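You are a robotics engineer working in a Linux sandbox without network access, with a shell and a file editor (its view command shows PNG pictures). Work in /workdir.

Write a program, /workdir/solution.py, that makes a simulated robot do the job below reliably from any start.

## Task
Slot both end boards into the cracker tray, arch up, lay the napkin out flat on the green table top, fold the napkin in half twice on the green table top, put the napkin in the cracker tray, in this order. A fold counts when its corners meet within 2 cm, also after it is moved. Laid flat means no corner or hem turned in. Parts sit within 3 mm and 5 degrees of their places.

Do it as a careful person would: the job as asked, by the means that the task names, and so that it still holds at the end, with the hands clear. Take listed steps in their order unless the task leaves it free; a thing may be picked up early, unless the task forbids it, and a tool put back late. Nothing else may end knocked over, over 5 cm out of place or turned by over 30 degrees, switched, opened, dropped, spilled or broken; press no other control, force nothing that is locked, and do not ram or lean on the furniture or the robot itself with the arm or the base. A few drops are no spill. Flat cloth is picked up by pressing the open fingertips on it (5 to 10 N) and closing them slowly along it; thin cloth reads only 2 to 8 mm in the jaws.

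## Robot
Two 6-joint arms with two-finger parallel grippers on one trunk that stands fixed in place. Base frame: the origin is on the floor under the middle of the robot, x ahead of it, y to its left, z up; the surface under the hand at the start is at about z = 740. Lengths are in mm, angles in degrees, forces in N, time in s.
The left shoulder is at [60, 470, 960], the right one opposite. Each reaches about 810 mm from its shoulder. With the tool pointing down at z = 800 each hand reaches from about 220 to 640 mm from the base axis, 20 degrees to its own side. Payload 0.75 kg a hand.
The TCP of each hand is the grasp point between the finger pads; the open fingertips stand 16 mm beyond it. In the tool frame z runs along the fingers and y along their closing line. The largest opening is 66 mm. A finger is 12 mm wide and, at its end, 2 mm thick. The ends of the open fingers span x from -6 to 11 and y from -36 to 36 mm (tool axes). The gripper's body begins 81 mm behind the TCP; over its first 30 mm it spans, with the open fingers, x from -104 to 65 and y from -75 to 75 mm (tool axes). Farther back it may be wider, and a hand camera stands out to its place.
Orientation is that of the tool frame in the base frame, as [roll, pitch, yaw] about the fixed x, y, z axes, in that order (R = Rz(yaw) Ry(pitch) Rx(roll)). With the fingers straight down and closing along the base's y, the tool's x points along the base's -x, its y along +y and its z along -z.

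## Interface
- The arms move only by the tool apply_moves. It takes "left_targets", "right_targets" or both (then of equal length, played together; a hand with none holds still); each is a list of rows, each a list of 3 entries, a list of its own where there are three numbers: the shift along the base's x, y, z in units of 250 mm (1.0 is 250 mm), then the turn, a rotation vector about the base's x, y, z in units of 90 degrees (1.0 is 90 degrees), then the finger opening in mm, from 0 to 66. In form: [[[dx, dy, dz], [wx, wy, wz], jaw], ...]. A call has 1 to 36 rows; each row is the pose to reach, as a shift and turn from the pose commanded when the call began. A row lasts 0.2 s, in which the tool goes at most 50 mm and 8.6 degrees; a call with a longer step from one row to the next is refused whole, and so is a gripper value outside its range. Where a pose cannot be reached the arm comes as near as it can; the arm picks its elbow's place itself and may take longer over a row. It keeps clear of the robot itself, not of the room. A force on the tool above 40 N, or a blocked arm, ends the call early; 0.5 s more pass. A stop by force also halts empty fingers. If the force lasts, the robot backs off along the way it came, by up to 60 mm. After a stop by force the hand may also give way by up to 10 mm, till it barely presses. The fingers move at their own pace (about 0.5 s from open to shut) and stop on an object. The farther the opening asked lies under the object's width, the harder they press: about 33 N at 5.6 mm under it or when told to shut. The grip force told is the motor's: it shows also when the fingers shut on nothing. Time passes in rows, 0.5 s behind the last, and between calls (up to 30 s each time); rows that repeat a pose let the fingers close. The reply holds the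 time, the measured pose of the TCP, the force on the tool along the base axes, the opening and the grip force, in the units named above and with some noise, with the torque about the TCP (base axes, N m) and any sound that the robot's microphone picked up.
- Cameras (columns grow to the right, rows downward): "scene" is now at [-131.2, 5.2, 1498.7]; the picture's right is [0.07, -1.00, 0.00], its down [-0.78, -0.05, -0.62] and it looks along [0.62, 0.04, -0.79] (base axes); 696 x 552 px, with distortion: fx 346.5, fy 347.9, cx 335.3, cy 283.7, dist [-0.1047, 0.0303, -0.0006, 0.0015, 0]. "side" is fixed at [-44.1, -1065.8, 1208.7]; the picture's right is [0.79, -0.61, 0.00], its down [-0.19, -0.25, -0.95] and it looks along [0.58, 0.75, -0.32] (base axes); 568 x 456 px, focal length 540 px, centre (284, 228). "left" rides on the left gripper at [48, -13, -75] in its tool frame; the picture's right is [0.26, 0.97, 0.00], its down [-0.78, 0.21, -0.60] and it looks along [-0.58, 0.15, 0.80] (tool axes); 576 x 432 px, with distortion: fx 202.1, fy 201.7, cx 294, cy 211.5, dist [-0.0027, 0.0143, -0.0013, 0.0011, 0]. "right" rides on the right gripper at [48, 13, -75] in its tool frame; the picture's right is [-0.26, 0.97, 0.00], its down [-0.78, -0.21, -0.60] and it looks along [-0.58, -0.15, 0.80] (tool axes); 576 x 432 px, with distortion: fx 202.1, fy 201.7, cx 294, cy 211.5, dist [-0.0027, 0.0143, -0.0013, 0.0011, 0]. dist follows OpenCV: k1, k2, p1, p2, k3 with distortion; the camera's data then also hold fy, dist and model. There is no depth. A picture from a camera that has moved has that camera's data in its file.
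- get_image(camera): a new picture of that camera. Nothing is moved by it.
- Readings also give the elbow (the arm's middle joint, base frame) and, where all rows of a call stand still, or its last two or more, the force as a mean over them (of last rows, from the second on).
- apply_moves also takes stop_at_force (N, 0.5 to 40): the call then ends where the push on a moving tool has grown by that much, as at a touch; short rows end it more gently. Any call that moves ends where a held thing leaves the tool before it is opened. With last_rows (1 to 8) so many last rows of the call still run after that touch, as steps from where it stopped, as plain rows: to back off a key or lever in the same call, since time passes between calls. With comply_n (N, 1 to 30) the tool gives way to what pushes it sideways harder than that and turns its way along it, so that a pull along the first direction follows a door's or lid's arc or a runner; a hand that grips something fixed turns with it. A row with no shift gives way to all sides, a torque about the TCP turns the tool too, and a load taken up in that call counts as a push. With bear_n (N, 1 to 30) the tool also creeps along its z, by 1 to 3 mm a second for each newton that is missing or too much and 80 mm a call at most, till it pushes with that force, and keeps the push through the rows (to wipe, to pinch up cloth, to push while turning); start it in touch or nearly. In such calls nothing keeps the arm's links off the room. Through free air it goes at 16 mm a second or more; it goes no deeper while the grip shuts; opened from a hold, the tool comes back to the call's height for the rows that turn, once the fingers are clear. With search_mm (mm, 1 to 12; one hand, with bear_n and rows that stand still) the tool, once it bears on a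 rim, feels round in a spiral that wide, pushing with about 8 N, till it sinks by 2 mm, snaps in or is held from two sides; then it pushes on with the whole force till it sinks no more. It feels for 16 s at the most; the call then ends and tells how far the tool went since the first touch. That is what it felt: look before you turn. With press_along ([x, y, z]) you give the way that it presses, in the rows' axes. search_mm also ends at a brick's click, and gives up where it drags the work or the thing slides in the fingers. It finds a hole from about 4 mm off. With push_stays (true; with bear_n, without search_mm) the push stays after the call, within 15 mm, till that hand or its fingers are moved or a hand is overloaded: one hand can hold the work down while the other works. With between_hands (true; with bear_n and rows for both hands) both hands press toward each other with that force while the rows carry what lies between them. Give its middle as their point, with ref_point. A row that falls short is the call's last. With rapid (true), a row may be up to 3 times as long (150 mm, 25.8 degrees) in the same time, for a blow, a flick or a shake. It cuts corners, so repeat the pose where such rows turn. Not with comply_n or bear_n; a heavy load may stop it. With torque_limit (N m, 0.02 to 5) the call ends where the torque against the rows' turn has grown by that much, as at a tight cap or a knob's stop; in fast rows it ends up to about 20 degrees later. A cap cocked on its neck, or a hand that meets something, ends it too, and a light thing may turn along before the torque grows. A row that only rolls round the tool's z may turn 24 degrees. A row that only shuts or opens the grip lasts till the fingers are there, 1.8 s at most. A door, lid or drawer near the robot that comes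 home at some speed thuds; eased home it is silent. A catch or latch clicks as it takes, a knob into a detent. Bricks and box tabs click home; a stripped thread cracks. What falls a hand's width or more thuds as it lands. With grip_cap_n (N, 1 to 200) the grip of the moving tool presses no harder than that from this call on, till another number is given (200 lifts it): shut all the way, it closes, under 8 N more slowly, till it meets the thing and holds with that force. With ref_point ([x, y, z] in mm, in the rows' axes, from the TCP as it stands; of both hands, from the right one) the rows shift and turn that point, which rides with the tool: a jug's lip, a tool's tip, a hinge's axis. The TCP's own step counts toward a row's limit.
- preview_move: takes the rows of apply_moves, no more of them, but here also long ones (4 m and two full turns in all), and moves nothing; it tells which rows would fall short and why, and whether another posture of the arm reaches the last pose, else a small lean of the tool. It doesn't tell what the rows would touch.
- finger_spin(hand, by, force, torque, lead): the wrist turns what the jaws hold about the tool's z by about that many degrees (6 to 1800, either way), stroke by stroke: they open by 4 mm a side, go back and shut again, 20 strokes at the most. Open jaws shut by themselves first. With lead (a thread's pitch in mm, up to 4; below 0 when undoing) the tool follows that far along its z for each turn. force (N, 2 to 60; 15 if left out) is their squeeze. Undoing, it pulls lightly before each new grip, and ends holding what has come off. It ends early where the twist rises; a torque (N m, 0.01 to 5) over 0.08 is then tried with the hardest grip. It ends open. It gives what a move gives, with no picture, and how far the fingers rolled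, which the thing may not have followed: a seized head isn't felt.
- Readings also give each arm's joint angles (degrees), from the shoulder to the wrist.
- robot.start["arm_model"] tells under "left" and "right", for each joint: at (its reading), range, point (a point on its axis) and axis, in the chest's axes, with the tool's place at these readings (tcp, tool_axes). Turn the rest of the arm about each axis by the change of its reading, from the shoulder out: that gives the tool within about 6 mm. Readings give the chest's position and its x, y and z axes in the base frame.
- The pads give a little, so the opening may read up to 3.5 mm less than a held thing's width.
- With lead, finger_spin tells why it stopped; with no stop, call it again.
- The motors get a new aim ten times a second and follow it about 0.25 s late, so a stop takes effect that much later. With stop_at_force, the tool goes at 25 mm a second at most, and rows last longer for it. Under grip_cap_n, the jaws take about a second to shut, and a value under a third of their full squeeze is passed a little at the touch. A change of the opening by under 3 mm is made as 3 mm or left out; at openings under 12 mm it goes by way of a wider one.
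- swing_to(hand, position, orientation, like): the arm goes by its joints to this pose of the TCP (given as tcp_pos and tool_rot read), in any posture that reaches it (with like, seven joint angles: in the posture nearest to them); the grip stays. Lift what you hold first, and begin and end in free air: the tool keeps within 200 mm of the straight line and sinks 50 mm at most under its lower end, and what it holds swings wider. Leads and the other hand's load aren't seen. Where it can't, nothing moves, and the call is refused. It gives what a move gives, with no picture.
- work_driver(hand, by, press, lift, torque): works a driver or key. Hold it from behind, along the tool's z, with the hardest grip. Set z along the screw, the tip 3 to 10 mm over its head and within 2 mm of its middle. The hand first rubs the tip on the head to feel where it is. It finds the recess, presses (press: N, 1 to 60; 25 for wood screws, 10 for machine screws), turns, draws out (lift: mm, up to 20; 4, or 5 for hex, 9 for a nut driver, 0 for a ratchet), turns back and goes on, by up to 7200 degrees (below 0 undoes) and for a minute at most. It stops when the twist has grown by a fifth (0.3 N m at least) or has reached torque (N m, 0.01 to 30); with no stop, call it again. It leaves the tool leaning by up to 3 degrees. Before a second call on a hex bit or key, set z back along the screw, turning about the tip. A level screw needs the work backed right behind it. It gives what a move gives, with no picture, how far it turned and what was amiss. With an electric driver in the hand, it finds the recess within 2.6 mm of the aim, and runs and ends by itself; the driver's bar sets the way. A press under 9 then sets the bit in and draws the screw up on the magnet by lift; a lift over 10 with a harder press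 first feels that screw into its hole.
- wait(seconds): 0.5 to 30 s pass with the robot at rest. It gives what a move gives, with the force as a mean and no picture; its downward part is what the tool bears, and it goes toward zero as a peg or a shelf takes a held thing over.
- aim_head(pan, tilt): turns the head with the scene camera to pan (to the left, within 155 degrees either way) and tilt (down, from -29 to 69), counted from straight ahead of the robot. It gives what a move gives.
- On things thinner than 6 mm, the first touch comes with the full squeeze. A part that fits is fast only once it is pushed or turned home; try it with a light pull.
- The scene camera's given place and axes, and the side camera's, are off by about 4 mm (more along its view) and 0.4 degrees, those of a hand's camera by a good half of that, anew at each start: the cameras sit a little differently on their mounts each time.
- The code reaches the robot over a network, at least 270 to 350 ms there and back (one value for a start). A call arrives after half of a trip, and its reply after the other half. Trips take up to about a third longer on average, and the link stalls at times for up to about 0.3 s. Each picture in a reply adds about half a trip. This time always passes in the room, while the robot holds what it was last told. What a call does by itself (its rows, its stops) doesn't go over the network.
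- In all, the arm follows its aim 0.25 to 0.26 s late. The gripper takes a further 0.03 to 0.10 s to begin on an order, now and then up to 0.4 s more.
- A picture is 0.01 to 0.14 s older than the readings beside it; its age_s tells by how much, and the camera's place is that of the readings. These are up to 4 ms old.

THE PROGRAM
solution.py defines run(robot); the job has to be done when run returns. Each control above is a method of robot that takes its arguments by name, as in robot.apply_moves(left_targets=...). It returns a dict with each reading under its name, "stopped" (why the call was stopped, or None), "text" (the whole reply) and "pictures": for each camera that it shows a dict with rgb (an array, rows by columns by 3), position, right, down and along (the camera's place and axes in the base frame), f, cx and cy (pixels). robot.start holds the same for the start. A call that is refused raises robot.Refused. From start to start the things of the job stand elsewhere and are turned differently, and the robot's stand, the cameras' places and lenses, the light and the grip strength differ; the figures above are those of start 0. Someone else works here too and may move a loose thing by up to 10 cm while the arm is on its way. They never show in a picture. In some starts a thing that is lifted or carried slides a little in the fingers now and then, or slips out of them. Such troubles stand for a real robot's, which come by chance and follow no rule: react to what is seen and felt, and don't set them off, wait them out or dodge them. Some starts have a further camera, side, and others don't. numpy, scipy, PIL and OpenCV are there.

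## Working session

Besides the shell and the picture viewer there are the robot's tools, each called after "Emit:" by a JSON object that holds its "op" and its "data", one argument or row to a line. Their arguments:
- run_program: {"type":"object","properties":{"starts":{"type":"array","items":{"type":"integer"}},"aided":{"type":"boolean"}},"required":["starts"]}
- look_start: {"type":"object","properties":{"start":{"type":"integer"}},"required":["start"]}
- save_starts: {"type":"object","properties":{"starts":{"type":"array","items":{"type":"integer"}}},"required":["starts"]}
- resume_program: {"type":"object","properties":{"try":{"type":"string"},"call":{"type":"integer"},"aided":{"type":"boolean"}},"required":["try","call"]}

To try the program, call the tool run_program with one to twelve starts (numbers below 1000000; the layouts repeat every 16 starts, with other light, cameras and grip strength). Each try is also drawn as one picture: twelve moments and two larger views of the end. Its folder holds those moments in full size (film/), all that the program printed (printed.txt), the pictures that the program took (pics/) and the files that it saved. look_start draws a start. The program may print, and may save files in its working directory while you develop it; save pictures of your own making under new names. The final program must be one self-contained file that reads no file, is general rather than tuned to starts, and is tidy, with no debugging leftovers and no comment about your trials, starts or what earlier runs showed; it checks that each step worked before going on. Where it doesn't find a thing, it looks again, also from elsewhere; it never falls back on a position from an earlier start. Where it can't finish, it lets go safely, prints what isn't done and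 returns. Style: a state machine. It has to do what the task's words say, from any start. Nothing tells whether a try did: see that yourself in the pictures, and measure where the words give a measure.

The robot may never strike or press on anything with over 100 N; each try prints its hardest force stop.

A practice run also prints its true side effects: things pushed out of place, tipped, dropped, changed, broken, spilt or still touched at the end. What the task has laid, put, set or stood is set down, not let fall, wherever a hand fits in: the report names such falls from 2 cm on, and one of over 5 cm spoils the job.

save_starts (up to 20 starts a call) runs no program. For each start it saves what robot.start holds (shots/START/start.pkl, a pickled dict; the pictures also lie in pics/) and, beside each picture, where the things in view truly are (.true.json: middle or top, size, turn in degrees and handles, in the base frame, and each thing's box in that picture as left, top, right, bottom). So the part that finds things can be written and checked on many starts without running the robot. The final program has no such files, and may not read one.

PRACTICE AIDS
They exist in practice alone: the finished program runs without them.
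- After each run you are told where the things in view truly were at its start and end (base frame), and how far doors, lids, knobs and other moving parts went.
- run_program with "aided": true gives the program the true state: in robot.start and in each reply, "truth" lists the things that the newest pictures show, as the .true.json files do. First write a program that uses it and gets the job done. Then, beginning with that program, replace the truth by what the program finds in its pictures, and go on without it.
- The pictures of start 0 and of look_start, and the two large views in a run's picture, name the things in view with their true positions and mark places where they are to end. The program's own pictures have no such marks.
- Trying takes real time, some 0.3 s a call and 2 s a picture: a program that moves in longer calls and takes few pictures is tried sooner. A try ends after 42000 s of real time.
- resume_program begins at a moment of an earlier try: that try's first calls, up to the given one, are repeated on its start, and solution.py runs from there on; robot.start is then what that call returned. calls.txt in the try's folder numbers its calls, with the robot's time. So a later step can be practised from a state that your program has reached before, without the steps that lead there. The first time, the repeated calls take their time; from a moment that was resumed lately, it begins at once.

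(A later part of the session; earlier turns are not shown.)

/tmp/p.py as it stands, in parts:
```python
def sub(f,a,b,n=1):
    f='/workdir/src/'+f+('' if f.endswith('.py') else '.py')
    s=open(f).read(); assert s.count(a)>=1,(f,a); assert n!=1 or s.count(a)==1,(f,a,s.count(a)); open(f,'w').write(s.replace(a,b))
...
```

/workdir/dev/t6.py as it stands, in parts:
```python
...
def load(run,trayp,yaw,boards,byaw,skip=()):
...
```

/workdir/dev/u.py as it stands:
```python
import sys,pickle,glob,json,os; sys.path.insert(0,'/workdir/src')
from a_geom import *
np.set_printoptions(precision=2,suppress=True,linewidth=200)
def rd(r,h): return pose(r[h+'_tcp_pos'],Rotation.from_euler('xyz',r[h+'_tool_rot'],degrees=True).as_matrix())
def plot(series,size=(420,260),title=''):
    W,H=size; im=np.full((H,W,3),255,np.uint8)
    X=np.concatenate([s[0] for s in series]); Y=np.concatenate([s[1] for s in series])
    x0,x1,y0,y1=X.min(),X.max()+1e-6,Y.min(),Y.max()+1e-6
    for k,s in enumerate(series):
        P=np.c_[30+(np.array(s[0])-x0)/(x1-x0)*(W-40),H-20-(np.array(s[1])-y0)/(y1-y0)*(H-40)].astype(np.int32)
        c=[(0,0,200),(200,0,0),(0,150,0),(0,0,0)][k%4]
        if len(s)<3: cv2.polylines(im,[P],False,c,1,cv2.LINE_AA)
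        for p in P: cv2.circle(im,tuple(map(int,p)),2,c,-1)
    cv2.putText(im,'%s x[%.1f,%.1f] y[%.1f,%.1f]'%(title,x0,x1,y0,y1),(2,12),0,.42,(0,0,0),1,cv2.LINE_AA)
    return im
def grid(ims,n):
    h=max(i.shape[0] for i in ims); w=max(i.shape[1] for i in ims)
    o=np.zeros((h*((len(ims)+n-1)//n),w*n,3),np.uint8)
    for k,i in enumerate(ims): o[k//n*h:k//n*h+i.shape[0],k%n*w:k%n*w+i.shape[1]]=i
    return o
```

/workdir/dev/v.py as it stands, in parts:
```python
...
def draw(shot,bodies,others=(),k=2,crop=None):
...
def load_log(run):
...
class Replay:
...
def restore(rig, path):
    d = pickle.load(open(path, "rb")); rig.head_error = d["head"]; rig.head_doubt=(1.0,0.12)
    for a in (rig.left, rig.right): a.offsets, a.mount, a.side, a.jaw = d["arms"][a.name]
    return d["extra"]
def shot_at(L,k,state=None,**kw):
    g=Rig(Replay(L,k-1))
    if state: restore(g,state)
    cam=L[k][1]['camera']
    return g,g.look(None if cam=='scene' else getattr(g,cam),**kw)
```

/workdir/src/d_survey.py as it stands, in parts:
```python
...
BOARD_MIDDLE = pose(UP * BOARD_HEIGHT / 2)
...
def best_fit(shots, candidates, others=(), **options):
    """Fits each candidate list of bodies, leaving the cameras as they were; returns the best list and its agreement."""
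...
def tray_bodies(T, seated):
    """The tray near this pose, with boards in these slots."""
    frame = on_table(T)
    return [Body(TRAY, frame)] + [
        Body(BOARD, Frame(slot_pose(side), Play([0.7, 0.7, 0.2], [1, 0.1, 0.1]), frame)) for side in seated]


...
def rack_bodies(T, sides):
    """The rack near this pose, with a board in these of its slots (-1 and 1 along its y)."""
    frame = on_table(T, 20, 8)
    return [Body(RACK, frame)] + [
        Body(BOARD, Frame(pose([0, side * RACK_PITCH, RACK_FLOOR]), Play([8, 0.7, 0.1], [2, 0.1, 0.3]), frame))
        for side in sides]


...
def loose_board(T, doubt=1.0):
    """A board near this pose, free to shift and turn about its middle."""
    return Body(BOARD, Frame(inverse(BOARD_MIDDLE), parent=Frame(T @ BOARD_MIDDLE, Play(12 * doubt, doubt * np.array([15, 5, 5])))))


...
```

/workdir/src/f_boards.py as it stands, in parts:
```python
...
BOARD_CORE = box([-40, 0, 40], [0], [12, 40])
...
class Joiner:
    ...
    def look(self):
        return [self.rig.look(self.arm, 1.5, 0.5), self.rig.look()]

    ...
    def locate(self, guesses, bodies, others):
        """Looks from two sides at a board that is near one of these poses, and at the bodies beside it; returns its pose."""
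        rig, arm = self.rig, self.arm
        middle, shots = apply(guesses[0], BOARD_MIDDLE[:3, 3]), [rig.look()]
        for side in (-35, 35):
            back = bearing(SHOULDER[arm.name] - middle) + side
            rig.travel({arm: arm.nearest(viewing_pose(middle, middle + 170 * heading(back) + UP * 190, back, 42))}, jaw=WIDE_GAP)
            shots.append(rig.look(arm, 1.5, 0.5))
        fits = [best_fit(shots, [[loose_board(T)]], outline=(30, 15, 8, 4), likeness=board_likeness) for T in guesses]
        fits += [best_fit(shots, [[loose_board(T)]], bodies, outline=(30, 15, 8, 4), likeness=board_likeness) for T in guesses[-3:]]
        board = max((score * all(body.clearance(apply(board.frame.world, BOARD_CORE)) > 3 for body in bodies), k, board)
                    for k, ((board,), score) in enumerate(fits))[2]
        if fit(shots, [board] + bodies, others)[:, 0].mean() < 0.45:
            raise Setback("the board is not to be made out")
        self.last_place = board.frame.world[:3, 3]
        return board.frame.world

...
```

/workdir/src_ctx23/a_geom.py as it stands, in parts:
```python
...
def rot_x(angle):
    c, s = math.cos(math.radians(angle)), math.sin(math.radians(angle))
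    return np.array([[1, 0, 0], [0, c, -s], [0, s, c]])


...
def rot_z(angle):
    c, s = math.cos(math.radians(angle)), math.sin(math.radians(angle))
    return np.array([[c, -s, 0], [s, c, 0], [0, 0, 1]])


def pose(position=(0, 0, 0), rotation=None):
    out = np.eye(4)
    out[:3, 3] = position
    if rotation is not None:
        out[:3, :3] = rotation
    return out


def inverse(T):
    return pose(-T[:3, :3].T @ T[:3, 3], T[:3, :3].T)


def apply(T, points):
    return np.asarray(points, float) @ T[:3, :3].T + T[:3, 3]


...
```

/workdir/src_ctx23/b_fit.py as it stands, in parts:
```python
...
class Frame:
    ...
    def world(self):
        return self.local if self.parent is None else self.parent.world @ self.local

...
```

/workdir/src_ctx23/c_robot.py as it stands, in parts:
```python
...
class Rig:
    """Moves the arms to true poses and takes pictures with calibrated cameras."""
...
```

```bash
cd /workdir && cat dev/e51.py; grep -n "located\|state\|truth" runs/093_start33/dev.txt | head -50
```

```text
TRAYS={0:(418,-350),1:(449,-191),2:(420,-344),3:(424,-257),4:(351,-256),5:(412,-325),6:(352,-332),7:(462,-347),8:(374,-252),9:(362,-301),10:(358,-330),11:(400,-270),12:(409,-299),13:(363,-240),14:(420,-298),15:(360,-174)}
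# layout: (which lift, height, shift toward -y of board (mm), roll deg)
DROPS={0:(1,70,-15,25),4:(2,50,25,15),5:(2,70,0,-25),8:(2,84,60,0),10:(2,70,15,-25),1:(1,70,0,25),14:(2,70,0,-25),11:(1,70,10,-25)}
CAP=1500
def experiment(R):
    c=R.thing('cracker tray')[0]['centre']; lay=min(TRAYS,key=lambda k:math.dist(TRAYS[k],c[:2])); note('layout',lay,DROPS.get(lay))
    J=Job(R); state='orient'; seq=''; n=[0]; old=Joiner.lift
    def lift(Jo):
        old(Jo); n[0]+=1; d=DROPS.get(lay)
        if d and n[0]==d[0]:
            a=Jo.arm; B=a.pose@inverse(Jo.grip)
            if d[1]=='tray': T=pose(J.tray_pose[:3,3]+[30,0,0]); T=shifted(B@pose(rotation=rot_x(d[3]))@Jo.grip,np.r_[(T[:3,3]-B[:3,3])[:2],0])
            else:
                sg=np.sign(B[0,1]); T=shifted(B@pose(rotation=rot_x(d[3]))@Jo.grip,B[:3,1]*sg*d[2]+UP*(d[1]-84))
            Jo.rig.move({a:a.nearest(T)},speed=80,hold=1); Jo.rig.grip([a],25); Jo.rig.grip([a],0)
            raise Setback('dev drop')
    Joiner.lift=lift
    while state not in('done','spread'):
        if time.time()-R.t0>CAP or J.setbacks['find_board']>2: seq+='$'; break
        seq+={'fetch_board':'b','seat_board':'s','orient':'','count_boards':'?'}.get(state,state[0])
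        state=J.step(state)
    J.rig.look(); note('END',tb()); keepjob(J); print(); print(seq,J.seated)
16:[41 t76 r56] located [ 707. -286.  763.] yaw 62 tilt 90 [('crack', [449.0, -191.0, 761.0], -166.0, 0), ('end b', [703.0, -287.0, 763.0], -118.0, 90), ('end b', [739.0, -292.0, 775.0], -118.0, 0)]
23:[54 t104 r75] located [ 684. -297.  763.] yaw 61 tilt 89 [('crack', [449.0, -191.0, 761.0], -166.0, 0), ('end b', [679.0, -299.0, 763.0], -119.0, 90), ('end b', [739.0, -292.0, 775.0], -118.0, 0)]
34:[76 t157 r124] located [400. -16. 908.] yaw 90 tilt 2 [('crack', [449.0, -191.0, 761.0], -166.0, 0), ('end b', [396.0, -18.0, 910.0], -90.0, 1), ('end b', [739.0, -292.0, 775.0], -117.0, 0)]
62:[125 t246 r203] located [ 718. -283.  763.] yaw 59 tilt 89 [('crack', [447.0, -191.0, 761.0], -166.0, 0), ('end b', [419.0, -79.0, 777.0], 14.0, 0), ('end b', [714.0, -285.0, 763.0], -120.0, 90)]
73:[151 t303 r253] located [399. -21. 916.] yaw 90 tilt 5 [('crack', [447.0, -191.0, 761.0], -166.0, 0), ('end b', [419.0, -79.0, 777.0], 14.0, 0), ('end b', [397.0, -22.0, 913.0], -90.0, 177)]
169:[271 t492 r446] located [ 489. -299.  779.] yaw 12 tilt 65 [('crack', [448.0, -191.0, 761.0], -166.0, 0), ('end b', [420.0, -79.0, 777.0], 14.0, 0), ('end b', [485.0, -300.0, 782.0], -167.0, 174)]
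179:[284 t515 r464] located [ 489. -298.  780.] yaw 12 tilt 67 [('crack', [448.0, -191.0, 761.0], -166.0, 0), ('end b', [420.0, -79.0, 777.0], 14.0, 0), ('end b', [485.0, -300.0, 782.0], -167.0, 174)]
189:[297 t538 r481] located [ 478. -300.  779.] yaw 12 tilt 67 [('crack', [448.0, -191.0, 761.0], -166.0, 0), ('end b', [420.0, -79.0, 777.0], 14.0, 0), ('end b', [485.0, -300.0, 782.0], -167.0, 174)]
```

```bash
cd /workdir && cat dev/v.py | head -80; cat dev/t80.py; sed -n '/^def best_fit/,/^def /p' src/*.py; sed -n 15,30p src/d_survey.py; sed -n 56,76p runs/093_start33/calls.txt | cut -c1-150
```

```text
from u import *
import re
for f in sorted(glob.glob('/workdir/src/[b-y]_*.py')): exec(compile(open(f).read(),f,'exec'))
def draw(shot,bodies,others=(),k=2,crop=None):
    im=cv2.resize(shot.rgb[:,:,::-1].astype(np.uint8),None,fx=k,fy=k,interpolation=cv2.INTER_CUBIC)
    for c in cv2.findContours(shot.hidden,cv2.RETR_LIST,cv2.CHAIN_APPROX_NONE)[0]: cv2.polylines(im,[c*k],True,(255,128,0),1)
    A=[]
    for b in bodies:
        e=Edges(shot,b,list(bodies)+list(others))
        if not len(e.at): continue
        e.seek_edge(1.5); A.append(e.at)
        for p,w,m in zip(e.at,e.weight/e.density,e.misses()):
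            cv2.circle(im,tuple(np.round(((p+.5)*k-.5)*16).astype(int)),14,(255,255,0) if w>.3 and abs(m)<.8 else (0,0,255),-1,cv2.LINE_AA,4)
    if crop and A:
        A=np.vstack(A); a=np.maximum((A.min(0)-crop)*k,0).astype(int); b=((A.max(0)+crop)*k).astype(int); im=im[a[1]:b[1],a[0]:b[0]]
    return im
class Fake:
    class Refused(Exception): pass
    def __init__(s,start): s.start=start
    def get_image(s,camera): return {'pictures':s.start['pictures']}
def start_rig(s): return Rig(Fake(pickle.load(open(f'/workdir/shots/{s}/start.pkl','rb'))))
def start_truth(s): return json.load(open(f'/workdir/shots/{s}/pics/000_scene.true.json'))['things']
def load_log(run):
    d=glob.glob(f'/workdir/runs/{run}*')[0] if not os.path.isdir(run) else run
    L=pickle.load(open(d+'/log.pkl','rb')); files=sorted(glob.glob(d+'/pics/*.png'))
    by={}
    for f in files: by.setdefault(os.path.basename(f)[:-4].split('_')[1],[]).append(f)
    for cam,fs in by.items():
        ents=[e[2]['pictures'][cam] for e in L if cam in (e[2].get('pictures') or {})]
        for p,f in zip(ents[::-1],fs[::-1]): p['rgb']=cv2.imread(f)[:,:,::-1].copy(); p['file']=f
    return L
class Replay:
    class Refused(Exception): pass
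    def __init__(s,L,at=0):
        s.L=L; s.k=at
        s.start=[e[2] for e in L[:at+1] if 'left_tcp_pos' in e[2]][-1]; s.truth=L[at][2].get('truth')
    def thing(s, name): return [t for t in s.truth or [] if t["name"] == name and "centre" in t]
    def __getattr__(s,name):
        def f(**k):
            s.k+=1; n,_,r,_=s.L[s.k]
            assert n==name,(s.k,n,name)
            if 'refused' in r: raise s.Refused(r['refused'])
            if r.get('truth'): s.truth=r['truth']
            return r
        return f
def restore(rig, path):
    d = pickle.load(open(path, "rb")); rig.head_error = d["head"]; rig.head_doubt=(1.0,0.12)
    for a in (rig.left, rig.right): a.offsets, a.mount, a.side, a.jaw = d["arms"][a.name]
    return d["extra"]
def shot_at(L,k,state=None,**kw):
    g=Rig(Replay(L,k-1))
    if state: restore(g,state)
    cam=L[k][1]['camera']
    return g,g.look(None if cam=='scene' else getattr(g,cam),**kw)
from v import *
import sys,time
old=rectangles
def rectangles(*a):
    r=old(*a); print('   score %.0f'%r[0][0],r[0][1][:2,3],end=' '); return r
for s in (66,67,68,72,71,64,53,57,70):
    d=f'/workdir/runs/091_start{s}'; k=int([l for l in open(d+'/dev.txt') if '===== find_board' in l][0].split()[0][1:])
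    L=load_log(f'091_start{s}'); g,shot=shot_at(L,k+1,f'{d}/state_{k}.pkl'); S=pickle.load(open(f'{d}/state_{k}.pkl','rb')); V=S['vars']
    known=tray_bodies(S['tray'],V['seated'])+rack_bodies(V['rack'],V['racked'])
    import v; v.rectangles=rectangles
    print(s,len(v.spot_board(shot,known)),[t['centre'] for t in L[k+1][2]['truth'] if t['name']=='end board'])
def best_fit(shots, candidates, others=(), **options):
    """Fits each candidate list of bodies, leaving the cameras as they were; returns the best list and its agreement."""
    cameras, results = [shot.frame for shot in shots], []
    for bodies in candidates:
        for shot, camera in zip(shots, cameras):
            shot.frame = Frame(camera.world, camera.play and Play(camera.play.spread[:3], camera.play.spread[3:]))
        results.append((fit(shots, bodies, others, **options).mean(), bodies))
    for shot, camera in zip(shots, cameras):
        shot.frame = camera
    score, bodies = max(results, key=lambda result: result[0])
    return bodies, score


def rectangles(chart, votes, length, width, yaws):
                xs = [107 * sx, 116 * sx]
                parts.append(np.vstack([box(xs, [back * sy, face * sy], [1, WALL_TOP - 6]),
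                                        box(xs, [back * sy, lip * sy], [WALL_TOP])]))
    return parts


TRAY = Solid(tray_parts())
BOARD = Solid([np.vstack([box([-BOARD_HALF, BOARD_HALF], [-5, 5], [0, 36]),
                          box([-50, 50], [-5, 5], [BOARD_HEIGHT])])], 4.0)
BOARD_MIDDLE = pose(UP * BOARD_HEIGHT / 2)
RACK = Solid([box([-60, 60], [-38, 38], [0, RACK_FLOOR])]
             + [box([-60, 60], ys, [0, 18]) for ys in ([-38, -28.3], [-15.7, 15.7], [28.3, 38])])


class Chart:
    """A level grid over the table, with rows along x and columns along y."""
56 113.2 s get_image
57 113.6 s get_image
58 115.4 s apply_moves
59 116.6 s apply_moves
60 118.5 s apply_moves
61 119.7 s apply_moves
62 121.5 s apply_moves
63 125.8 s apply_moves
64 131.0 s apply_moves
65 133.8 s apply_moves
66 135.3 s apply_moves
67 135.6 s get_image
68 137.2 s apply_moves
69 138.6 s apply_moves
70 143.8 s apply_moves
71 148.0 s apply_moves
72 148.3 s get_image
73 152.6 s apply_moves
74 152.9 s get_image
75 157.2 s apply_moves
76 157.5 s get_image
```

```bash
cd /workdir && sed -n 56,75p runs/093_start33/dev.txt | cut -c1-170; ls runs/093_start33/ | head -40; ls runs/093_start33/pics | wc -l; grep -n "located" -B3 -A3 dev/trace.py | head -30
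```

```text
[115 t227 r187]   stopped: stopped in row 4 (right hand): the held thing left the tool; the commanded pose is now the measured one
[115 t227 r187] SETBACK in lift the board slipped from the fingers
[115 t227 r187] SETBACK in fetch_board the board slipped from the fingers
[115 t227 r187] ===== count_boards
[119 t235 r193] ===== find_board
[120 t235 r194] spot [ 732. -285.  748.] yaw 60 tilt 0 [('crack', [447.0, -191.0, 761.0], -166.0, 0), ('end b', [419.0, -79.0, 777.0], 14.0, 0), ('end b', [714.0, -285.0,
[125 t246 r203] located [ 718. -283.  763.] yaw 59 tilt 89 [('crack', [447.0, -191.0, 761.0], -166.0, 0), ('end b', [419.0, -79.0, 777.0], 14.0, 0), ('end b', [714.0, -28
[125 t246 r203] plan_picking True
[125 t246 r203] close on r [ 701. -312.] yaw 60 lean 30 askew [-45.1  10.9  29. ]
[128 t255 r209] watch [[47.0], [68.0]] drift [-0.2 -0.3 -0.3] [ 0.1 -0.  -0.3]
[128 t255 r209]    fit [([693.4, -268.5, 763.5], 59.6)] [] true [('crack', [447.0, -191.0, 761.0], -166.0, 0), ('end b', [419.0, -79.0, 777.0], 14.0, 0), ('end b', [714.0
[135 t265 r215] closed gap 56.9 [-46.4  11.6  30.6] [('crack', [447.0, -191.0, 761.0], -166.0, 0), ('end b', [419.0, -79.0, 777.0], 14.0, 0), ('end b', [715.0, -286.0, 76
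[137 t268 r218] lifted 56.9 [('crack', [447.0, -191.0, 761.0], -166.0, 0), ('end b', [419.0, -79.0, 777.0], 14.0, 0), ('end b', [718.0, -287.0, 861.0], -120.0, 91)]
[137 t268 r218] ===== pass_board
[141 t282 r231] passed 9.4 [ 2.8 -0.1  0.6] [-0.1  0.9 -3.1]
[142 t282 r232] ===== take_back
[146 t294 r242] upright [401. -19. 913.] yaw 90 tilt 0 9.0
[151 t303 r253] located [399. -21. 916.] yaw 90 tilt 5 [('crack', [447.0, -191.0, 761.0], -166.0, 0), ('end b', [419.0, -79.0, 777.0], 14.0, 0), ('end b', [397.0, -22.0, 
[151 t303 r253] close on r [399. -12.] yaw 91 lean 38 askew [-3.4  0.  42.6]
[154 t312 r262] watch [[88.0], [45.0]] drift [0.  0.1 0.7] [ 0.1 -0.3  0. ]
calls.txt
dev.txt
film
film.png
log.pkl
pics
printed.txt
solution.py
state_0.pkl
state_101.pkl
state_115.pkl
state_119.pkl
state_137.pkl
state_142.pkl
state_16.pkl
state_161.pkl
state_172.pkl
state_173.pkl
state_183.pkl
state_184.pkl
state_196.pkl
state_199.pkl
state_215.pkl
state_216.pkl
state_227.pkl
state_228.pkl
state_239.pkl
state_242.pkl
state_260.pkl
state_265.pkl
state_274.pkl
state_278.pkl
state_287.pkl
state_291.pkl
state_301.pkl
state_31.pkl
state_35.pkl
state_47.pkl
state_62.pkl
state_67.pkl
230
83-def bnote(T): 
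84-    M=T@BOARD_MIDDLE; return '%s yaw %.0f tilt %.0f'%(M[:3,3].round(),yaw_of(M),math.degrees(math.acos(np.clip(M[2,2],-1,1))))
85-wrapm(globals(),'spot_board',lambda r,*a:note('spot',r and bnote(r[0]),tb()))
86:wrapm(Joiner,'locate',lambda r,J,*a:note('located',bnote(r),tb()))
87-wrapm(Joiner,'close_on',lambda r,J,*a:note('closed gap',J.arm.gap,J.grip[:3,3],tb()),before=lambda J,b,o,g,*a:note('close on',posenote({J.arm:b[0].frame.world@g}),g[:3,3]))
88-wrapm(Joiner,'pass_on',lambda r,J:(note('passed',J.helper.gap,J.helper.force,J.arm.force),J.rig.look()))
89-wrapm(Joiner,'turn_upright',lambda r,J:note('upright',bnote(r),J.helper.gap))
```

```bash
cd /workdir/dev && cat > t82.py <<'EOF'
from v import *
import sys,v
# offline re-run of locate: run, call index of 'located' note
def relocate(run,k,state,withrack=True):
    d=f'/workdir/runs/{run}'; L=load_log(run); S=pickle.load(open(f'{d}/state_{state}.pkl','rb')); V=S['vars']
    idx=[i for i in range(state+1,k+1) if L[i][0]=='get_image'][-3:]
    shots=[shot_at(L,i,f'{d}/state_{state}.pkl',**({} if L[i][1]['camera']=='scene' else dict()))[1] if L[i][1]['camera']=='scene' else None for i in idx]
    for n,i in enumerate(idx):
        if shots[n] is None:
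            g=Rig(Replay(L,i-1)); restore(g,f'{d}/state_{state}.pkl'); shots[n]=g.look(g.right,1.5,0.5)
    rack=rack_bodies(V['rack'],V['racked']) if withrack else []; tray=tray_bodies(S['tray'],V['seated']) if withrack else []
    return L,shots,rack,tray,idx
if __name__=='__main__':
    L,shots,rack,tray,idx=relocate('093_start33',125,119)
    print([t for t in L[idx[0]][2]['truth'] if t['name']=='end board'])
    ims=[]
    for tilt in (90,-90):
        T=pose([718,-283,763],rot_z(59)@rot_x(tilt))@inverse(BOARD_MIDDLE)
        (b,),s=best_fit(shots,[[loose_board(T)]],rack,outline=(30,15,8,4),likeness=board_likeness)
        (b2,),s2=best_fit(shots,[[loose_board(T)]],outline=(30,15,8,4),likeness=board_likeness)
        (b3,),s3=best_fit(shots,[[loose_board(T)]],rack,outline=(8,4),likeness=board_likeness)
        print(tilt,s,s2,s3,(b.frame.world@BOARD_MIDDLE)[:3,3],(b3.frame.world@BOARD_MIDDLE)[:3,3])
        ims.append(np.hstack([cv2.resize(draw(sh,[b3],rack,k=3,crop=25),(500,330)) for sh in shots]))
    cv2.imwrite('/workdir/v/a.png',np.vstack(ims))
EOF
python3 t82.py
```

```text
[{'name': 'end board', 'centre': [419.0, -79.0, 777.0], 'size': [228.0, 10.0, 58.0], 'yaw': 14.0, 'tilt': 0, 'foot_top_z': [748.0, 806.0]}, {'name': 'end board', 'centre': [714.0, -285.0, 763.0], 'size': [228.0, 10.0, 58.0], 'yaw': -120.0, 'tilt': 90, 'foot_top_z': [758.0, 768.0]}]
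90 0.4072632594430325 0.556855291437036 0.49691158777080924 [ 729.46 -287.38  757.42] [ 718.49 -283.57  764.8 ]
-90 0.738912154067877 0.7596715829315848 0.7458976451376605 [ 719.85 -281.61  759.52] [ 719.87 -281.58  759.52]
```

View /workdir/v/a.png

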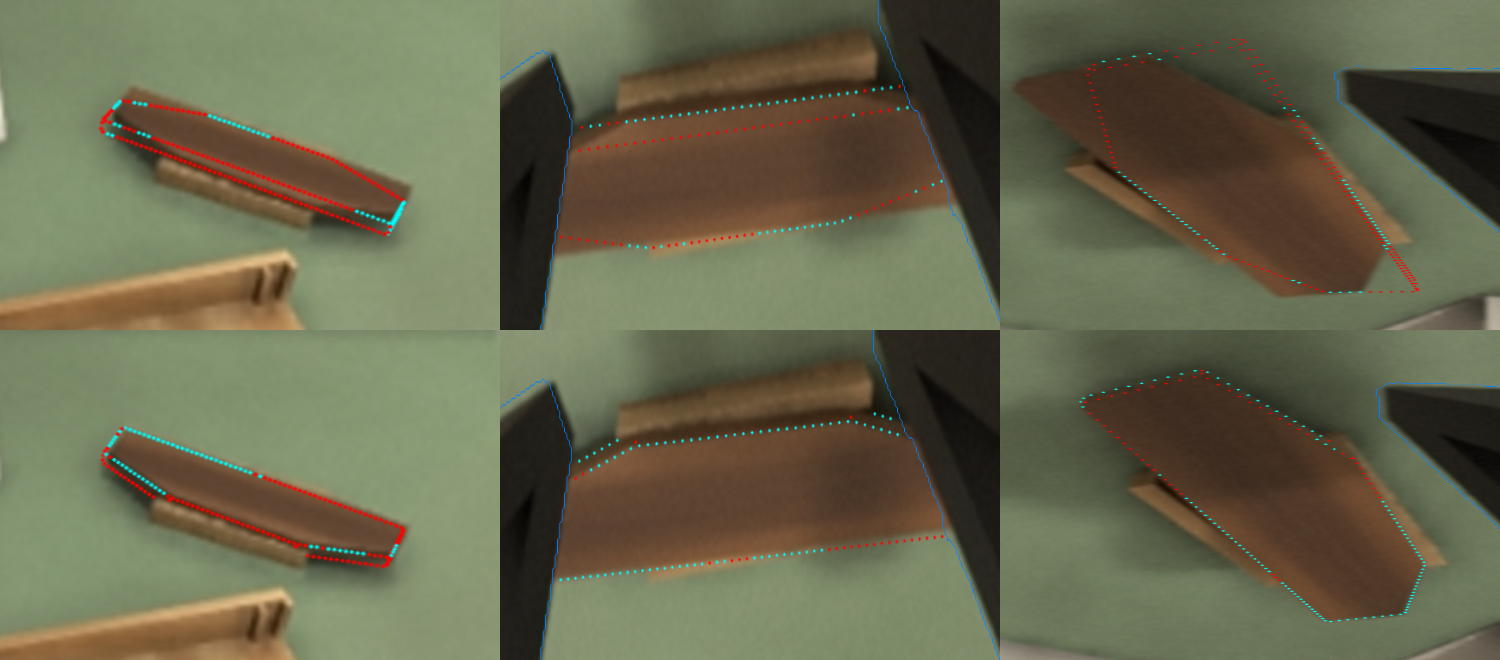

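```bash
cd /workdir/dev && cat p.py; python3 - <<'EOF'
from p import *
sub('f_boards','''apply(board.frame.world, BOARD_CORE)) > 3 for body in bodies), k, board)
                    for k, ((board,), score) in enumerate(fits))[2]
''','''apply(board.frame.world, BOARD_CORE)) > -1 for body in bodies), k, board)
                    for k, ((board,), score) in enumerate(fits))[2]
        twins = [board.frame.world @ BOARD_MIDDLE @ pose(rotation=rot_x(turn)) @ inverse(BOARD_MIDDLE) for turn in (0, 180)]
        (board,), _ = best_fit(shots, [[loose_board(T, 0.5)] for T in twins], bodies, outline=(15, 8, 4), likeness=board_likeness)
''')
EOF
cat ../src/e_reach.py
```

```text
def sub(f,a,b,n=1):
    f='/workdir/src/'+f+('' if f.endswith('.py') else '.py')
    s=open(f).read(); assert s.count(a)>=1,(f,a); assert n!=1 or s.count(a)==1,(f,a,s.count(a)); open(f,'w').write(s.replace(a,b))
def between(f,a,b,new):
    f='/workdir/src/'+f+('' if f.endswith('.py') else '.py')
    s=open(f).read(); i=s.index(a); j=s.index(b,i) if b else len(s); open(f,'w').write(s[:i]+new+s[j:])


# ---------------------------------------------------------------- the table at one look, and where the hands can go

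PLATFORM_X, PLATFORM_TOP, NEAREST_TOUCH, LOW_THINGS = 176.0, 828.0, 230.0, 68.0
DOWN = [0.0, 0.0, -1.0]
WIDE_GAP, PINCH_GAP, STROKE_GAP = 66.0, 46.0, 12.0

# From the napkin's white checks to its yellow ones: how much yellower, and how much redder, they are than the table.
GINGHAM_COLOURS = ((-0.1, 0.0, 0.1, 0.3, 0.5, 0.9), (0.165, 0.215, 0.255, 0.305, 0.345, 0.385))


def tip_pose(point, yaw, lean=0.0, toward=None):
    """Like tool_pose, for the point between the fingertips."""
    return tool_pose(point, yaw, lean, toward) @ pose([-PAD_X, 0, -TIP])


def touch_pose(point, yaw, lean, toward, gap):
    """Like tool_pose, for the lowest part of the fingertips."""
    T = tool_pose((0, 0, 0), yaw, lean, toward)
    return shifted(T, point - touch_of(T, gap))


def touch_of(T, gap=0.0):
    ends = apply(T, box([-1.0, 9.4], [-gap / 2, gap / 2], [TIP]))
    return ends[ends[:, 2] < ends[:, 2].min() + 0.3].mean(axis=0)


def tip_of(T):
    return apply(T, [PAD_X, 0, TIP])


def tilt_of(T):
    """By how many degrees the fingertip on the tool's +y side stands higher than the other."""
    return math.degrees(math.asin(T[2, 1]))


def about_tips(T, swing):
    """The pose turned about its fingertips by a rotation vector."""
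    return pose(tip_of(T) + turn(swing) @ (T[:3, 3] - tip_of(T)), turn(swing) @ T[:3, :3])


def tipped(T, angle):
    """The pose with its tilt grown by this angle."""
    return about_tips(T, unit(np.cross(T[:3, 1], UP)) * angle)


def hand_points(gap):
    """Points on the outside of the hand behind the fingertips, in the tool's axes."""
    half, carriers = gap / 2, min(gap / 2 + 56, 75)
    return np.vstack([box([-8, 16], [-half - 11, half + 11], [-5]), box([-17, 23], [-half - 24, half + 24], [-30]),
                      box([-25, 31], [-carriers, 0, carriers], [-48]), box([70], [-25, 0, 25], [-72, -110]),
                      box([-35, -20, 15, 32, 47, 62], [-76, -38, 0, 38, 76], [-78]), box([-35, 62], [-76, 0, 76], [-110]),
                      box([-88, -70, -52], [-35, 0, 35], [-92]), box([-106], [-35, 0, 35], [-92, -130, -170, -215])])


def depth_in(mask):
    """For each cell, how many cells it lies inside the mask; below 0 outside."""
    return ndimage.distance_transform_edt(mask) - ndimage.distance_transform_edt(~mask)


def cloth_mask(shot, chart, z, allowed, least_wood=0.0):
    """The chart's cells that the gingham covers: its yellow checks and what is not green, wood or paper round them.

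    Sunlit white checks have the colour of wood, so a patch of that colour may be asked to have a least radius.
    """
    pixels = chart.pixels(shot, z)
    red, yellow, light = (shot.sample(image, pixels) for image in (shot.red, shot.yellow, shot.light))
    wood = cv2.GaussianBlur((red - np.interp(yellow, *GINGHAM_COLOURS)).astype(np.float32), (0, 0), 3 / chart.cell) > 0.045
    wood &= grown(grown(grown(wood & (yellow < 0.33), 2), -2 - least_wood / chart.cell), 1.5 * least_wood / chart.cell)
    paper = (yellow < -0.07) & (light > 0.8)
    paper = ndimage.binary_dilation(grown(paper & (yellow < -0.1), -9 / chart.cell), iterations=25, mask=paper)
    other = (red > 0.095) & (red < 0.46) & ~wood & ~grown(paper, 1) & (light * np.exp(red) > 0.8) & shot.clear(pixels) & allowed
    checks = other & (yellow > 0.3)
    pale = other & (red < 0.24) & (light > 0.7)
    near = 18 / chart.cell
    other = grown(grown(other, 2), -2)
    parts = patches(grown(checks & grown(pale, near), 1.9 * near) & grown(other, -2))
    if not parts:
        return None
    core = max(parts, key=lambda part: np.sum(part & checks))
    if np.sum(core & checks) * chart.cell ** 2 < 250:
        return None
    return ndimage.binary_fill_holes(grown(core, 3) & other)


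class Table:
    """The table top in a picture of the scene camera: the napkin, the free space and the height of all else.

    The top is seen from x = near on; its edge may lie nearer, hidden by the robot's platform.
    """

    def __init__(self, shot, tray):
        self.chart = chart = Chart((60, 960), (-760, 760), 2.0)
        green, top = table_region(shot, chart)
        pixels = chart.pixels(shot, TABLE_Z)
        light, self.yellow = shot.sample(shot.light, pixels), shot.sample(shot.yellow, pixels)
        self.red = shot.sample(shot.rgb[..., 0], pixels) / shot.table_rgb[0]
        lit = (green & (light > 0.8)).sum(axis=1)
        self.near = chart.x[np.argmax(lit > 0.45 * np.maximum(green.sum(axis=1), 200)), 0]
        hidden = shot.on_level(shot.pixels([[PLATFORM_X, 0, PLATFORM_TOP]]))[0, 0]
        self.edge = self.near + 8 if self.near > hidden + 18 else hidden - 12
        top &= chart.x >= self.near
        rim = apply(tray, box([-127, 127], [-130, 130], [0, 45]))
        beside = ~chart.polygon(np.vstack([rim, shot.on_level(shot.pixels(rim))]))
        self.cloth = cloth_mask(shot, chart, TABLE_Z + 1, grown(top, 12) & beside, 16.0)
        self.stowed = cloth_mask(shot, chart, TABLE_Z + 14, chart.polygon(apply(tray, box([-104, 104], [-104, 104], [0]))))
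        over = cloth_mask(shot, chart, TABLE_Z + WALL_TOP, chart.polygon(apply(tray, box([-170, 170], [-170, 170], [0]))))
        ring = chart.polygon(rim) & ~grown(chart.polygon(rim), -3)
        self.draped = over is not None and np.sum(over & ring) > 40
        free = green | ~shot.clear(pixels) | (False if self.cloth is None else grown(self.cloth, 4))
        free = grown(grown(free, 4), -4) & beside & top
        front = (chart.x < self.near + 8) & (chart.y < chart.y[top].max() - 10)
        self.berth = chart.cell * depth_in(free | front & beside)
        depth = chart.cell * ndimage.distance_transform_edt(~(free | front))
        paper = grown(grown(~free & (self.yellow < -0.09) & (light > 0.85), -3), 24)
        height = np.where(paper | ~top, np.minimum(3.3 * depth, 280), np.minimum(8 * depth, LOW_THINGS))
        height[~beside] = WALL_TOP
        along, aside = np.abs(apply(inverse(tray), chart.place(np.moveaxis(np.indices(height.shape), 0, -1)))[..., :2]).transpose(2, 0, 1)
        arch = TRAY_FLOOR + np.interp(along, [50, BOARD_HALF], [BOARD_HEIGHT, 36])
        height = np.select([(along < BOARD_HALF) & (np.abs(aside - SLOT_Y) < 4), (along < 112) & (aside < 131), (along < 129) & (aside < 132)],
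                           [arch, TRAY_FLOOR, WALL_TOP], height)
        height[chart.x < PLATFORM_X] = PLATFORM_TOP - TABLE_Z
        self.height = TABLE_Z + ndimage.maximum_filter(height, 7)

    def at(self, image, points):
        cells = np.clip(self.chart.cells(points).round().astype(int), 0, np.array(image.shape) - 1)
        return image[cells[..., 0], cells[..., 1]]

    def admits(self, T, gap):
        """Whether a hand at this pose keeps clear of the table and of what stands on it."""
        points = apply(T, hand_points(gap))
        return np.all(points[:, 2] > self.at(self.height, points) + 4)

    def crowding(self, points, margin, front):
        """By how many mm each set of points comes too near to other things, and reaches over this front line."""
        return (np.maximum(margin - self.at(self.berth, points).min(axis=-1), 0),
                np.maximum(front - points[..., 0].min(axis=-1), 0))

    def bears(self, arm, T, gap):
        """The arm's slack for setting the fingertips down in this pose; below 0 if it cannot."""
        if tip_of(T)[0] < max(NEAREST_TOUCH, self.near + 4):
            return -1.0
        slack = min(arm.slack(T), arm.slack(shifted(T, UP * 45))) - 3
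        return slack if slack < 0 or self.admits(T, gap) else -1.0

    def stances(self, arm, point, along, gap=PINCH_GAP, level=0.0):
        """(cost, pose) for both open fingertips on the table about a point, closing along a bearing."""
        found = []
        for yaw, lean in itertools.product((along + 90, along - 90), range(-45, 46, 5)):
            T = touch_pose(np.array([point[0], point[1], TABLE_Z + level]), yaw, lean, yaw, gap)
            slack = self.bears(arm, T, gap)
            if slack > 0:
                found.append(((lean / 25) ** 2 + effort(arm, T, slack), T))
        return found

    def holds(self, arm, point, yaw, last, twist):
        """(cost, pose) for the shut fingertips at a point in the air, as upright as may be, coming from the last pose."""
        found, outward = [], bearing(np.asarray(point) - SHOULDER[arm.name])
        roll, low = arm.joints(last)[5], point[2] < TABLE_Z + 25
        leans = [(0, 0, 0)] + [(0, lean, outward + side) for lean in range(8, 81, 8)
                               for side in (0, -35, 35, -70, 70, -120, 120, 180) if abs(side) < 60 or lean < 40]
        leans += [(off, lean, yaw + off + side) for lean in range(6, 49, 6) for side in (0, 180)
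                  for off in ({0, -twist, twist, -twist / 2, twist / 2} if low else (0,))]
        for off, lean, toward in leans:
            T = tip_pose(point, yaw + off, lean, toward)
            slack = arm.slack(T)
            if slack > 4 and abs(arm.joints(T)[5] - roll) < 120 and self.admits(T, PINCH_GAP if low else STROKE_GAP):
                found.append((lean / 30 + abs(off) / 40 + apart(T, last)[1] / 60 + max(14 - slack, 0) / 4
                              + 2 * (low and askew(T)), T))
        return found

    def carry(self, start, stations, twist=0.0):
        """Paths of poses from the start poses through stations (per arm: fingertip point and yaw), or None."""
        paths, last = {arm: [] for arm in start}, start
        for station in stations:
            found = best_together({arm: self.holds(arm, *station[arm], last[arm], twist) for arm in start}, 12)
            if found is None or any(arm.slack(blend(last[arm], T, part)) < 1
                                    for arm, T in found[1].items() for part in (0.25, 0.5, 0.75)):
                return None
            last = found[1]
            for arm, T in last.items():
                paths[arm].append(T)
        return paths

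    def strokes(self, arm, points, spin=0.0):
        """(cost, path) for fingertips that slide over the table through these points while they turn by this angle."""
        found, outward = [], bearing(max(np.subtract(points, SHOULDER[arm.name]), key=np.linalg.norm))
        for off, lean, side in itertools.product((0, -40, 40, -80, 80), range(0, 55, 9), (0, -45, 45, 180)):
            path, slack = [], 90.0 if lean or not side else -1.0
            for point, part in zip(points, np.linspace(-0.5, 0.5, len(points))):
                if slack > 0:
                    path.append(touch_pose(point, outward + 180 + off + part * spin, lean, outward + side, STROKE_GAP))
                    slack = min(slack, self.bears(arm, path[-1], STROKE_GAP))
            if slack > 0 and arm.follows(path):
                found.append(((lean / 25) ** 2 + (off / 90) ** 2 + max(11 - slack, 0) / 6, path))
        return found


def effort(arm, T, slack):
    """A cost for a pose near the end of the arm's reach or of its wrist's roll."""
    return max(11 - slack, 0) / 6 + (max(abs(arm.joints(T)[5]) - 100, 0) / 50) ** 2


def askew(T):
    return abs(tilt_of(T)) > 0.6


def hands_apart(poses, gap):
    if len(poses) < 2:
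        return True
    wrists = [apply(T, box([0], [0], [-115, -145, -175, -WRIST_TO_TCP])) for T in poses]
    bodies = [apply(T, hand_points(gap)) for T in poses]
    return math.dist(wrists[0][-1], wrists[1][-1]) > 185 and all(spatial.distance.cdist(a, b).min() > least for a, b, least in (
        (*bodies, 34), (wrists[0], bodies[1], 63), (wrists[1], bodies[0], 63)))


def best_together(options, gap):
    """The cheapest (cost, pose or path per arm) of each arm's options with which the hands keep apart, or None."""
    lists = [sorted(found, key=lambda option: option[0])[:24] for found in options.values()]
    for choice in sorted(itertools.product(*lists), key=lambda choice: sum(option[0] for option in choice)):
        if all(hands_apart(poses, gap) for poses in zip(*(np.reshape(option[1], (-1, 4, 4)) for option in choice))):
            return sum(option[0] for option in choice), {arm: option[1] for arm, option in zip(options, choice)}
    return None
```

```bash
cd /workdir && cat runs/071_start81/printed.txt | cut -c1-1500; echo; for s in 80 83 84 85 86 88 89 90 91 93; do echo "== $s"; head -c 900 runs/071_start$s/printed.txt; echo; tail -1 runs/071_start$s/calls.txt; done; cat shots/1/pics/000_scene.true.json | head -c 2500
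```

```text
orient; fetch board; seat board; fetch board; seat board; spread; drag; spread; hang; drag; spread; drag; spread; hang; spread; hang; spread; hang; setback: Setback('the napkin slipped from the fingers')
set down; spread; hang; spread; shove; draw back; spread; shove; draw back; spread; hang; setback: Setback('there is no room to lay the napkin out')
set down; spread; peel; spread; hang; drag; spread; drag; spread; hang; spread; hang; setback: Setback('there is no room to lay the napkin out')
set down; spread; hang; setback: Setback('there is no room to lay the napkin out')
set down; spread; give up; Not done: lay the napkin out flat; fold the napkin twice; put the napkin in the tray

== 80
orient; fetch board; seat board; fetch board; seat board; spread; drag; spread; hang; spread; turn; spread; shove; draw back; spread; fold; check fold; aim; check fold; aim; check fold; gather; check fold; stow; inspect; tidy; The job is done.

183 450.3 s apply_moves
== 83
orient; fetch board; seat board; fetch board; seat board; spread; drag; spread; hang; spread; turn; spread; shove; draw back; spread; fold; check fold; aim; check fold; aim; check fold; gather; check fold; stow; inspect; tidy; The job is done.

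175 434.3 s apply_moves
== 84
orient; fetch board; seat board; fetch board; seat board; spread; drag; spread; hang; spread; turn; spread; shove; draw back; spread; fold; check fold; aim; check fold; aim; check fold; gather; check fold; stow; inspect; tidy; The job is done.

198 485.7 s apply_moves
== 85
orient; fetch board; seat board; fetch board; seat board; spread; drag; spread; hang; spread; turn; spread; shove; draw back; spread; fold; check fold; aim; check fold; aim; check fold; gather; check fold; stow; inspect; tidy; The job is done.

230 529.5 s apply_moves
== 86
orient; fetch board; seat board; setback: Setback('the board did not go into its slot')
count boards; seat board; fetch board; seat board; spread; drag; spread; hang; spread; hang; spread; turn; spread; shove; draw back; spread; turn; spread; shove; draw back; spread; turn; spread; shove; draw back; spread; shove; draw back; spread; turn; spread; shove; draw back; spread; hang; spread; shove; draw back; spread; turn; spread; shove; draw back; spread; fold; check fold; aim; check fold; aim; check fold; gather; check fold; stow; inspect; tidy; The job is done.

390 995.4 s apply_moves
== 88
orient; fetch board; seat board; fetch board; seat board; spread; drag; spread; hang; spread; hang; spread; hang; spread; shove; draw back; spread; fold; check fold; aim; check fold; aim; check fold; gather; check fold; stow; inspect; tidy; The job is done.

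222 530.2 s apply_moves
== 89
orient; fetch board; seat board; fetch board; seat board; spread; drag; spread; hang; spread; hang; spread; shove; draw back; spread; fold; check fold; aim; check fold; gather; check fold; stow; inspect; tidy; The job is done.

172 430.1 s apply_moves
== 90
orient; fetch board; seat board; fetch board; seat board; spread; drag; spread; hang; spread; shove; draw back; spread; turn; spread; shove; draw back; spread; turn; spread; shove; draw back; spread; fold; check fold; aim; check fold; aim; check fold; gather; check fold; stow; inspect; tidy; The job is done.

216 573.5 s apply_moves
== 91
orient; fetch board; seat board; fetch board; seat board; spread; drag; spread; hang; spread; turn; spread; shove; draw back; spread; smooth; spread; fold; check fold; aim; check fold; aim; check fold; gather; check fold; stow; inspect; tidy; The job is done.

218 523.4 s apply_moves
== 93
orient; fetch board; seat board; fetch board; seat board; setback: Setback('the board did not go into its slot')
count boards; seat board; spread; drag; spread; hang; spread; turn; spread; shove; draw back; spread; fold; check fold; aim; check fold; aim; check fold; gather; check fold; stow; inspect; tidy; The job is done.

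209 486.8 s apply_moves
{"time_s": 0.0, "things": [{"name": "cracker tray", "centre": [449.0, -191.0, 761.0], "size": [250.0, 256.0, 42.0], "yaw": -166.0, "tilt": 0, "foot_top_z": [740.0, 782.0], "box": [345, 219, 453, 305]}, {"name": "end board", "centre": [701.0, -272.0, 775.0], "size": [228.0, 10.0, 58.0], "yaw": -118.0, "tilt": 0, "foot_top_z": [746.0, 804.0], "box": [379, 189, 442, 218]}, {"name": "end board", "centre": [740.0, -292.0, 775.0], "size": [228.0, 10.0, 58.0], "yaw": -118.0, "tilt": 0, "foot_top_z": [746.0, 804.0], "box": [384, 182, 445, 210]}, {"name": "napkin", "centre": [422.0, 370.0, 758.0], "corners": [[544.0, 283.0, 748.0], [490.0, 478.0, 741.0], [334.0, 435.0, 747.0], [324.0, 338.0, 741.0]], "top_z": 799.0, "own_corners": [[381.0, 408.0, 741.0], [324.0, 338.0, 741.0], [523.0, 322.0, 741.0], [490.0, 478.0, 741.0]], "lies_open": 0.28, "box": [187, 239, 253, 298]}, {"name": "green table top", "top": [645.0, 40.0, 740.0], "size": [1180.0, 680.0], "yaw": -90.0}, {"name": "cracker tray", "top": [449.0, -191.0, 748.0], "size": [214.0, 214.0], "yaw": -166.0}, {"name": "pineapple pulp bundle", "centre": [415.0, -740.0, 763.0], "size": [58.0, 58.0, 36.0], "yaw": -90.0, "tilt": 0, "foot_top_z": [745.0, 781.0], "box": [556, 256, 578, 276]}, {"name": "small saucer", "centre": [415.0, -740.0, 748.0], "size": [110.0, 110.0, 16.0], "yaw": -90.0, "tilt": 0, "foot_top_z": [740.0, 756.0], "box": [547, 255, 582, 282]}, {"name": "wooden piston", "centre": [450.0, -635.0, 763.0], "size": [71.0, 71.0, 46.0], "yaw": -90.0, "tilt": 0, "foot_top_z": [740.0, 786.0], "box": [518, 249, 541, 271]}, {"name": "juice glass", "centre": [395.0, -855.0, 765.0], "size": [54.0, 53.0, 50.0], "yaw": -90.0, "tilt": 0, "foot_top_z": [740.0, 790.0], "box": [591, 259, 618, 281]}, {"name": "perforated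 sleeve", "centre": [585.0, -665.0, 775.0], "size": [80.0, 80.0, 70.0], "yaw": -90.0, "tilt": 0, "foot_top_z": [740.0, 810.0], "box": [511, 209, 545, 240]}, {"name": "juice pan", "centre": [569.0, -815.0, 753.0], "size": [130.0, 162.0, 26.0], "yaw": -90.0, "tilt": 0, "foot_top_z": [740.0, 766.0], "box": [543, 213, 585, 253]}]}
```

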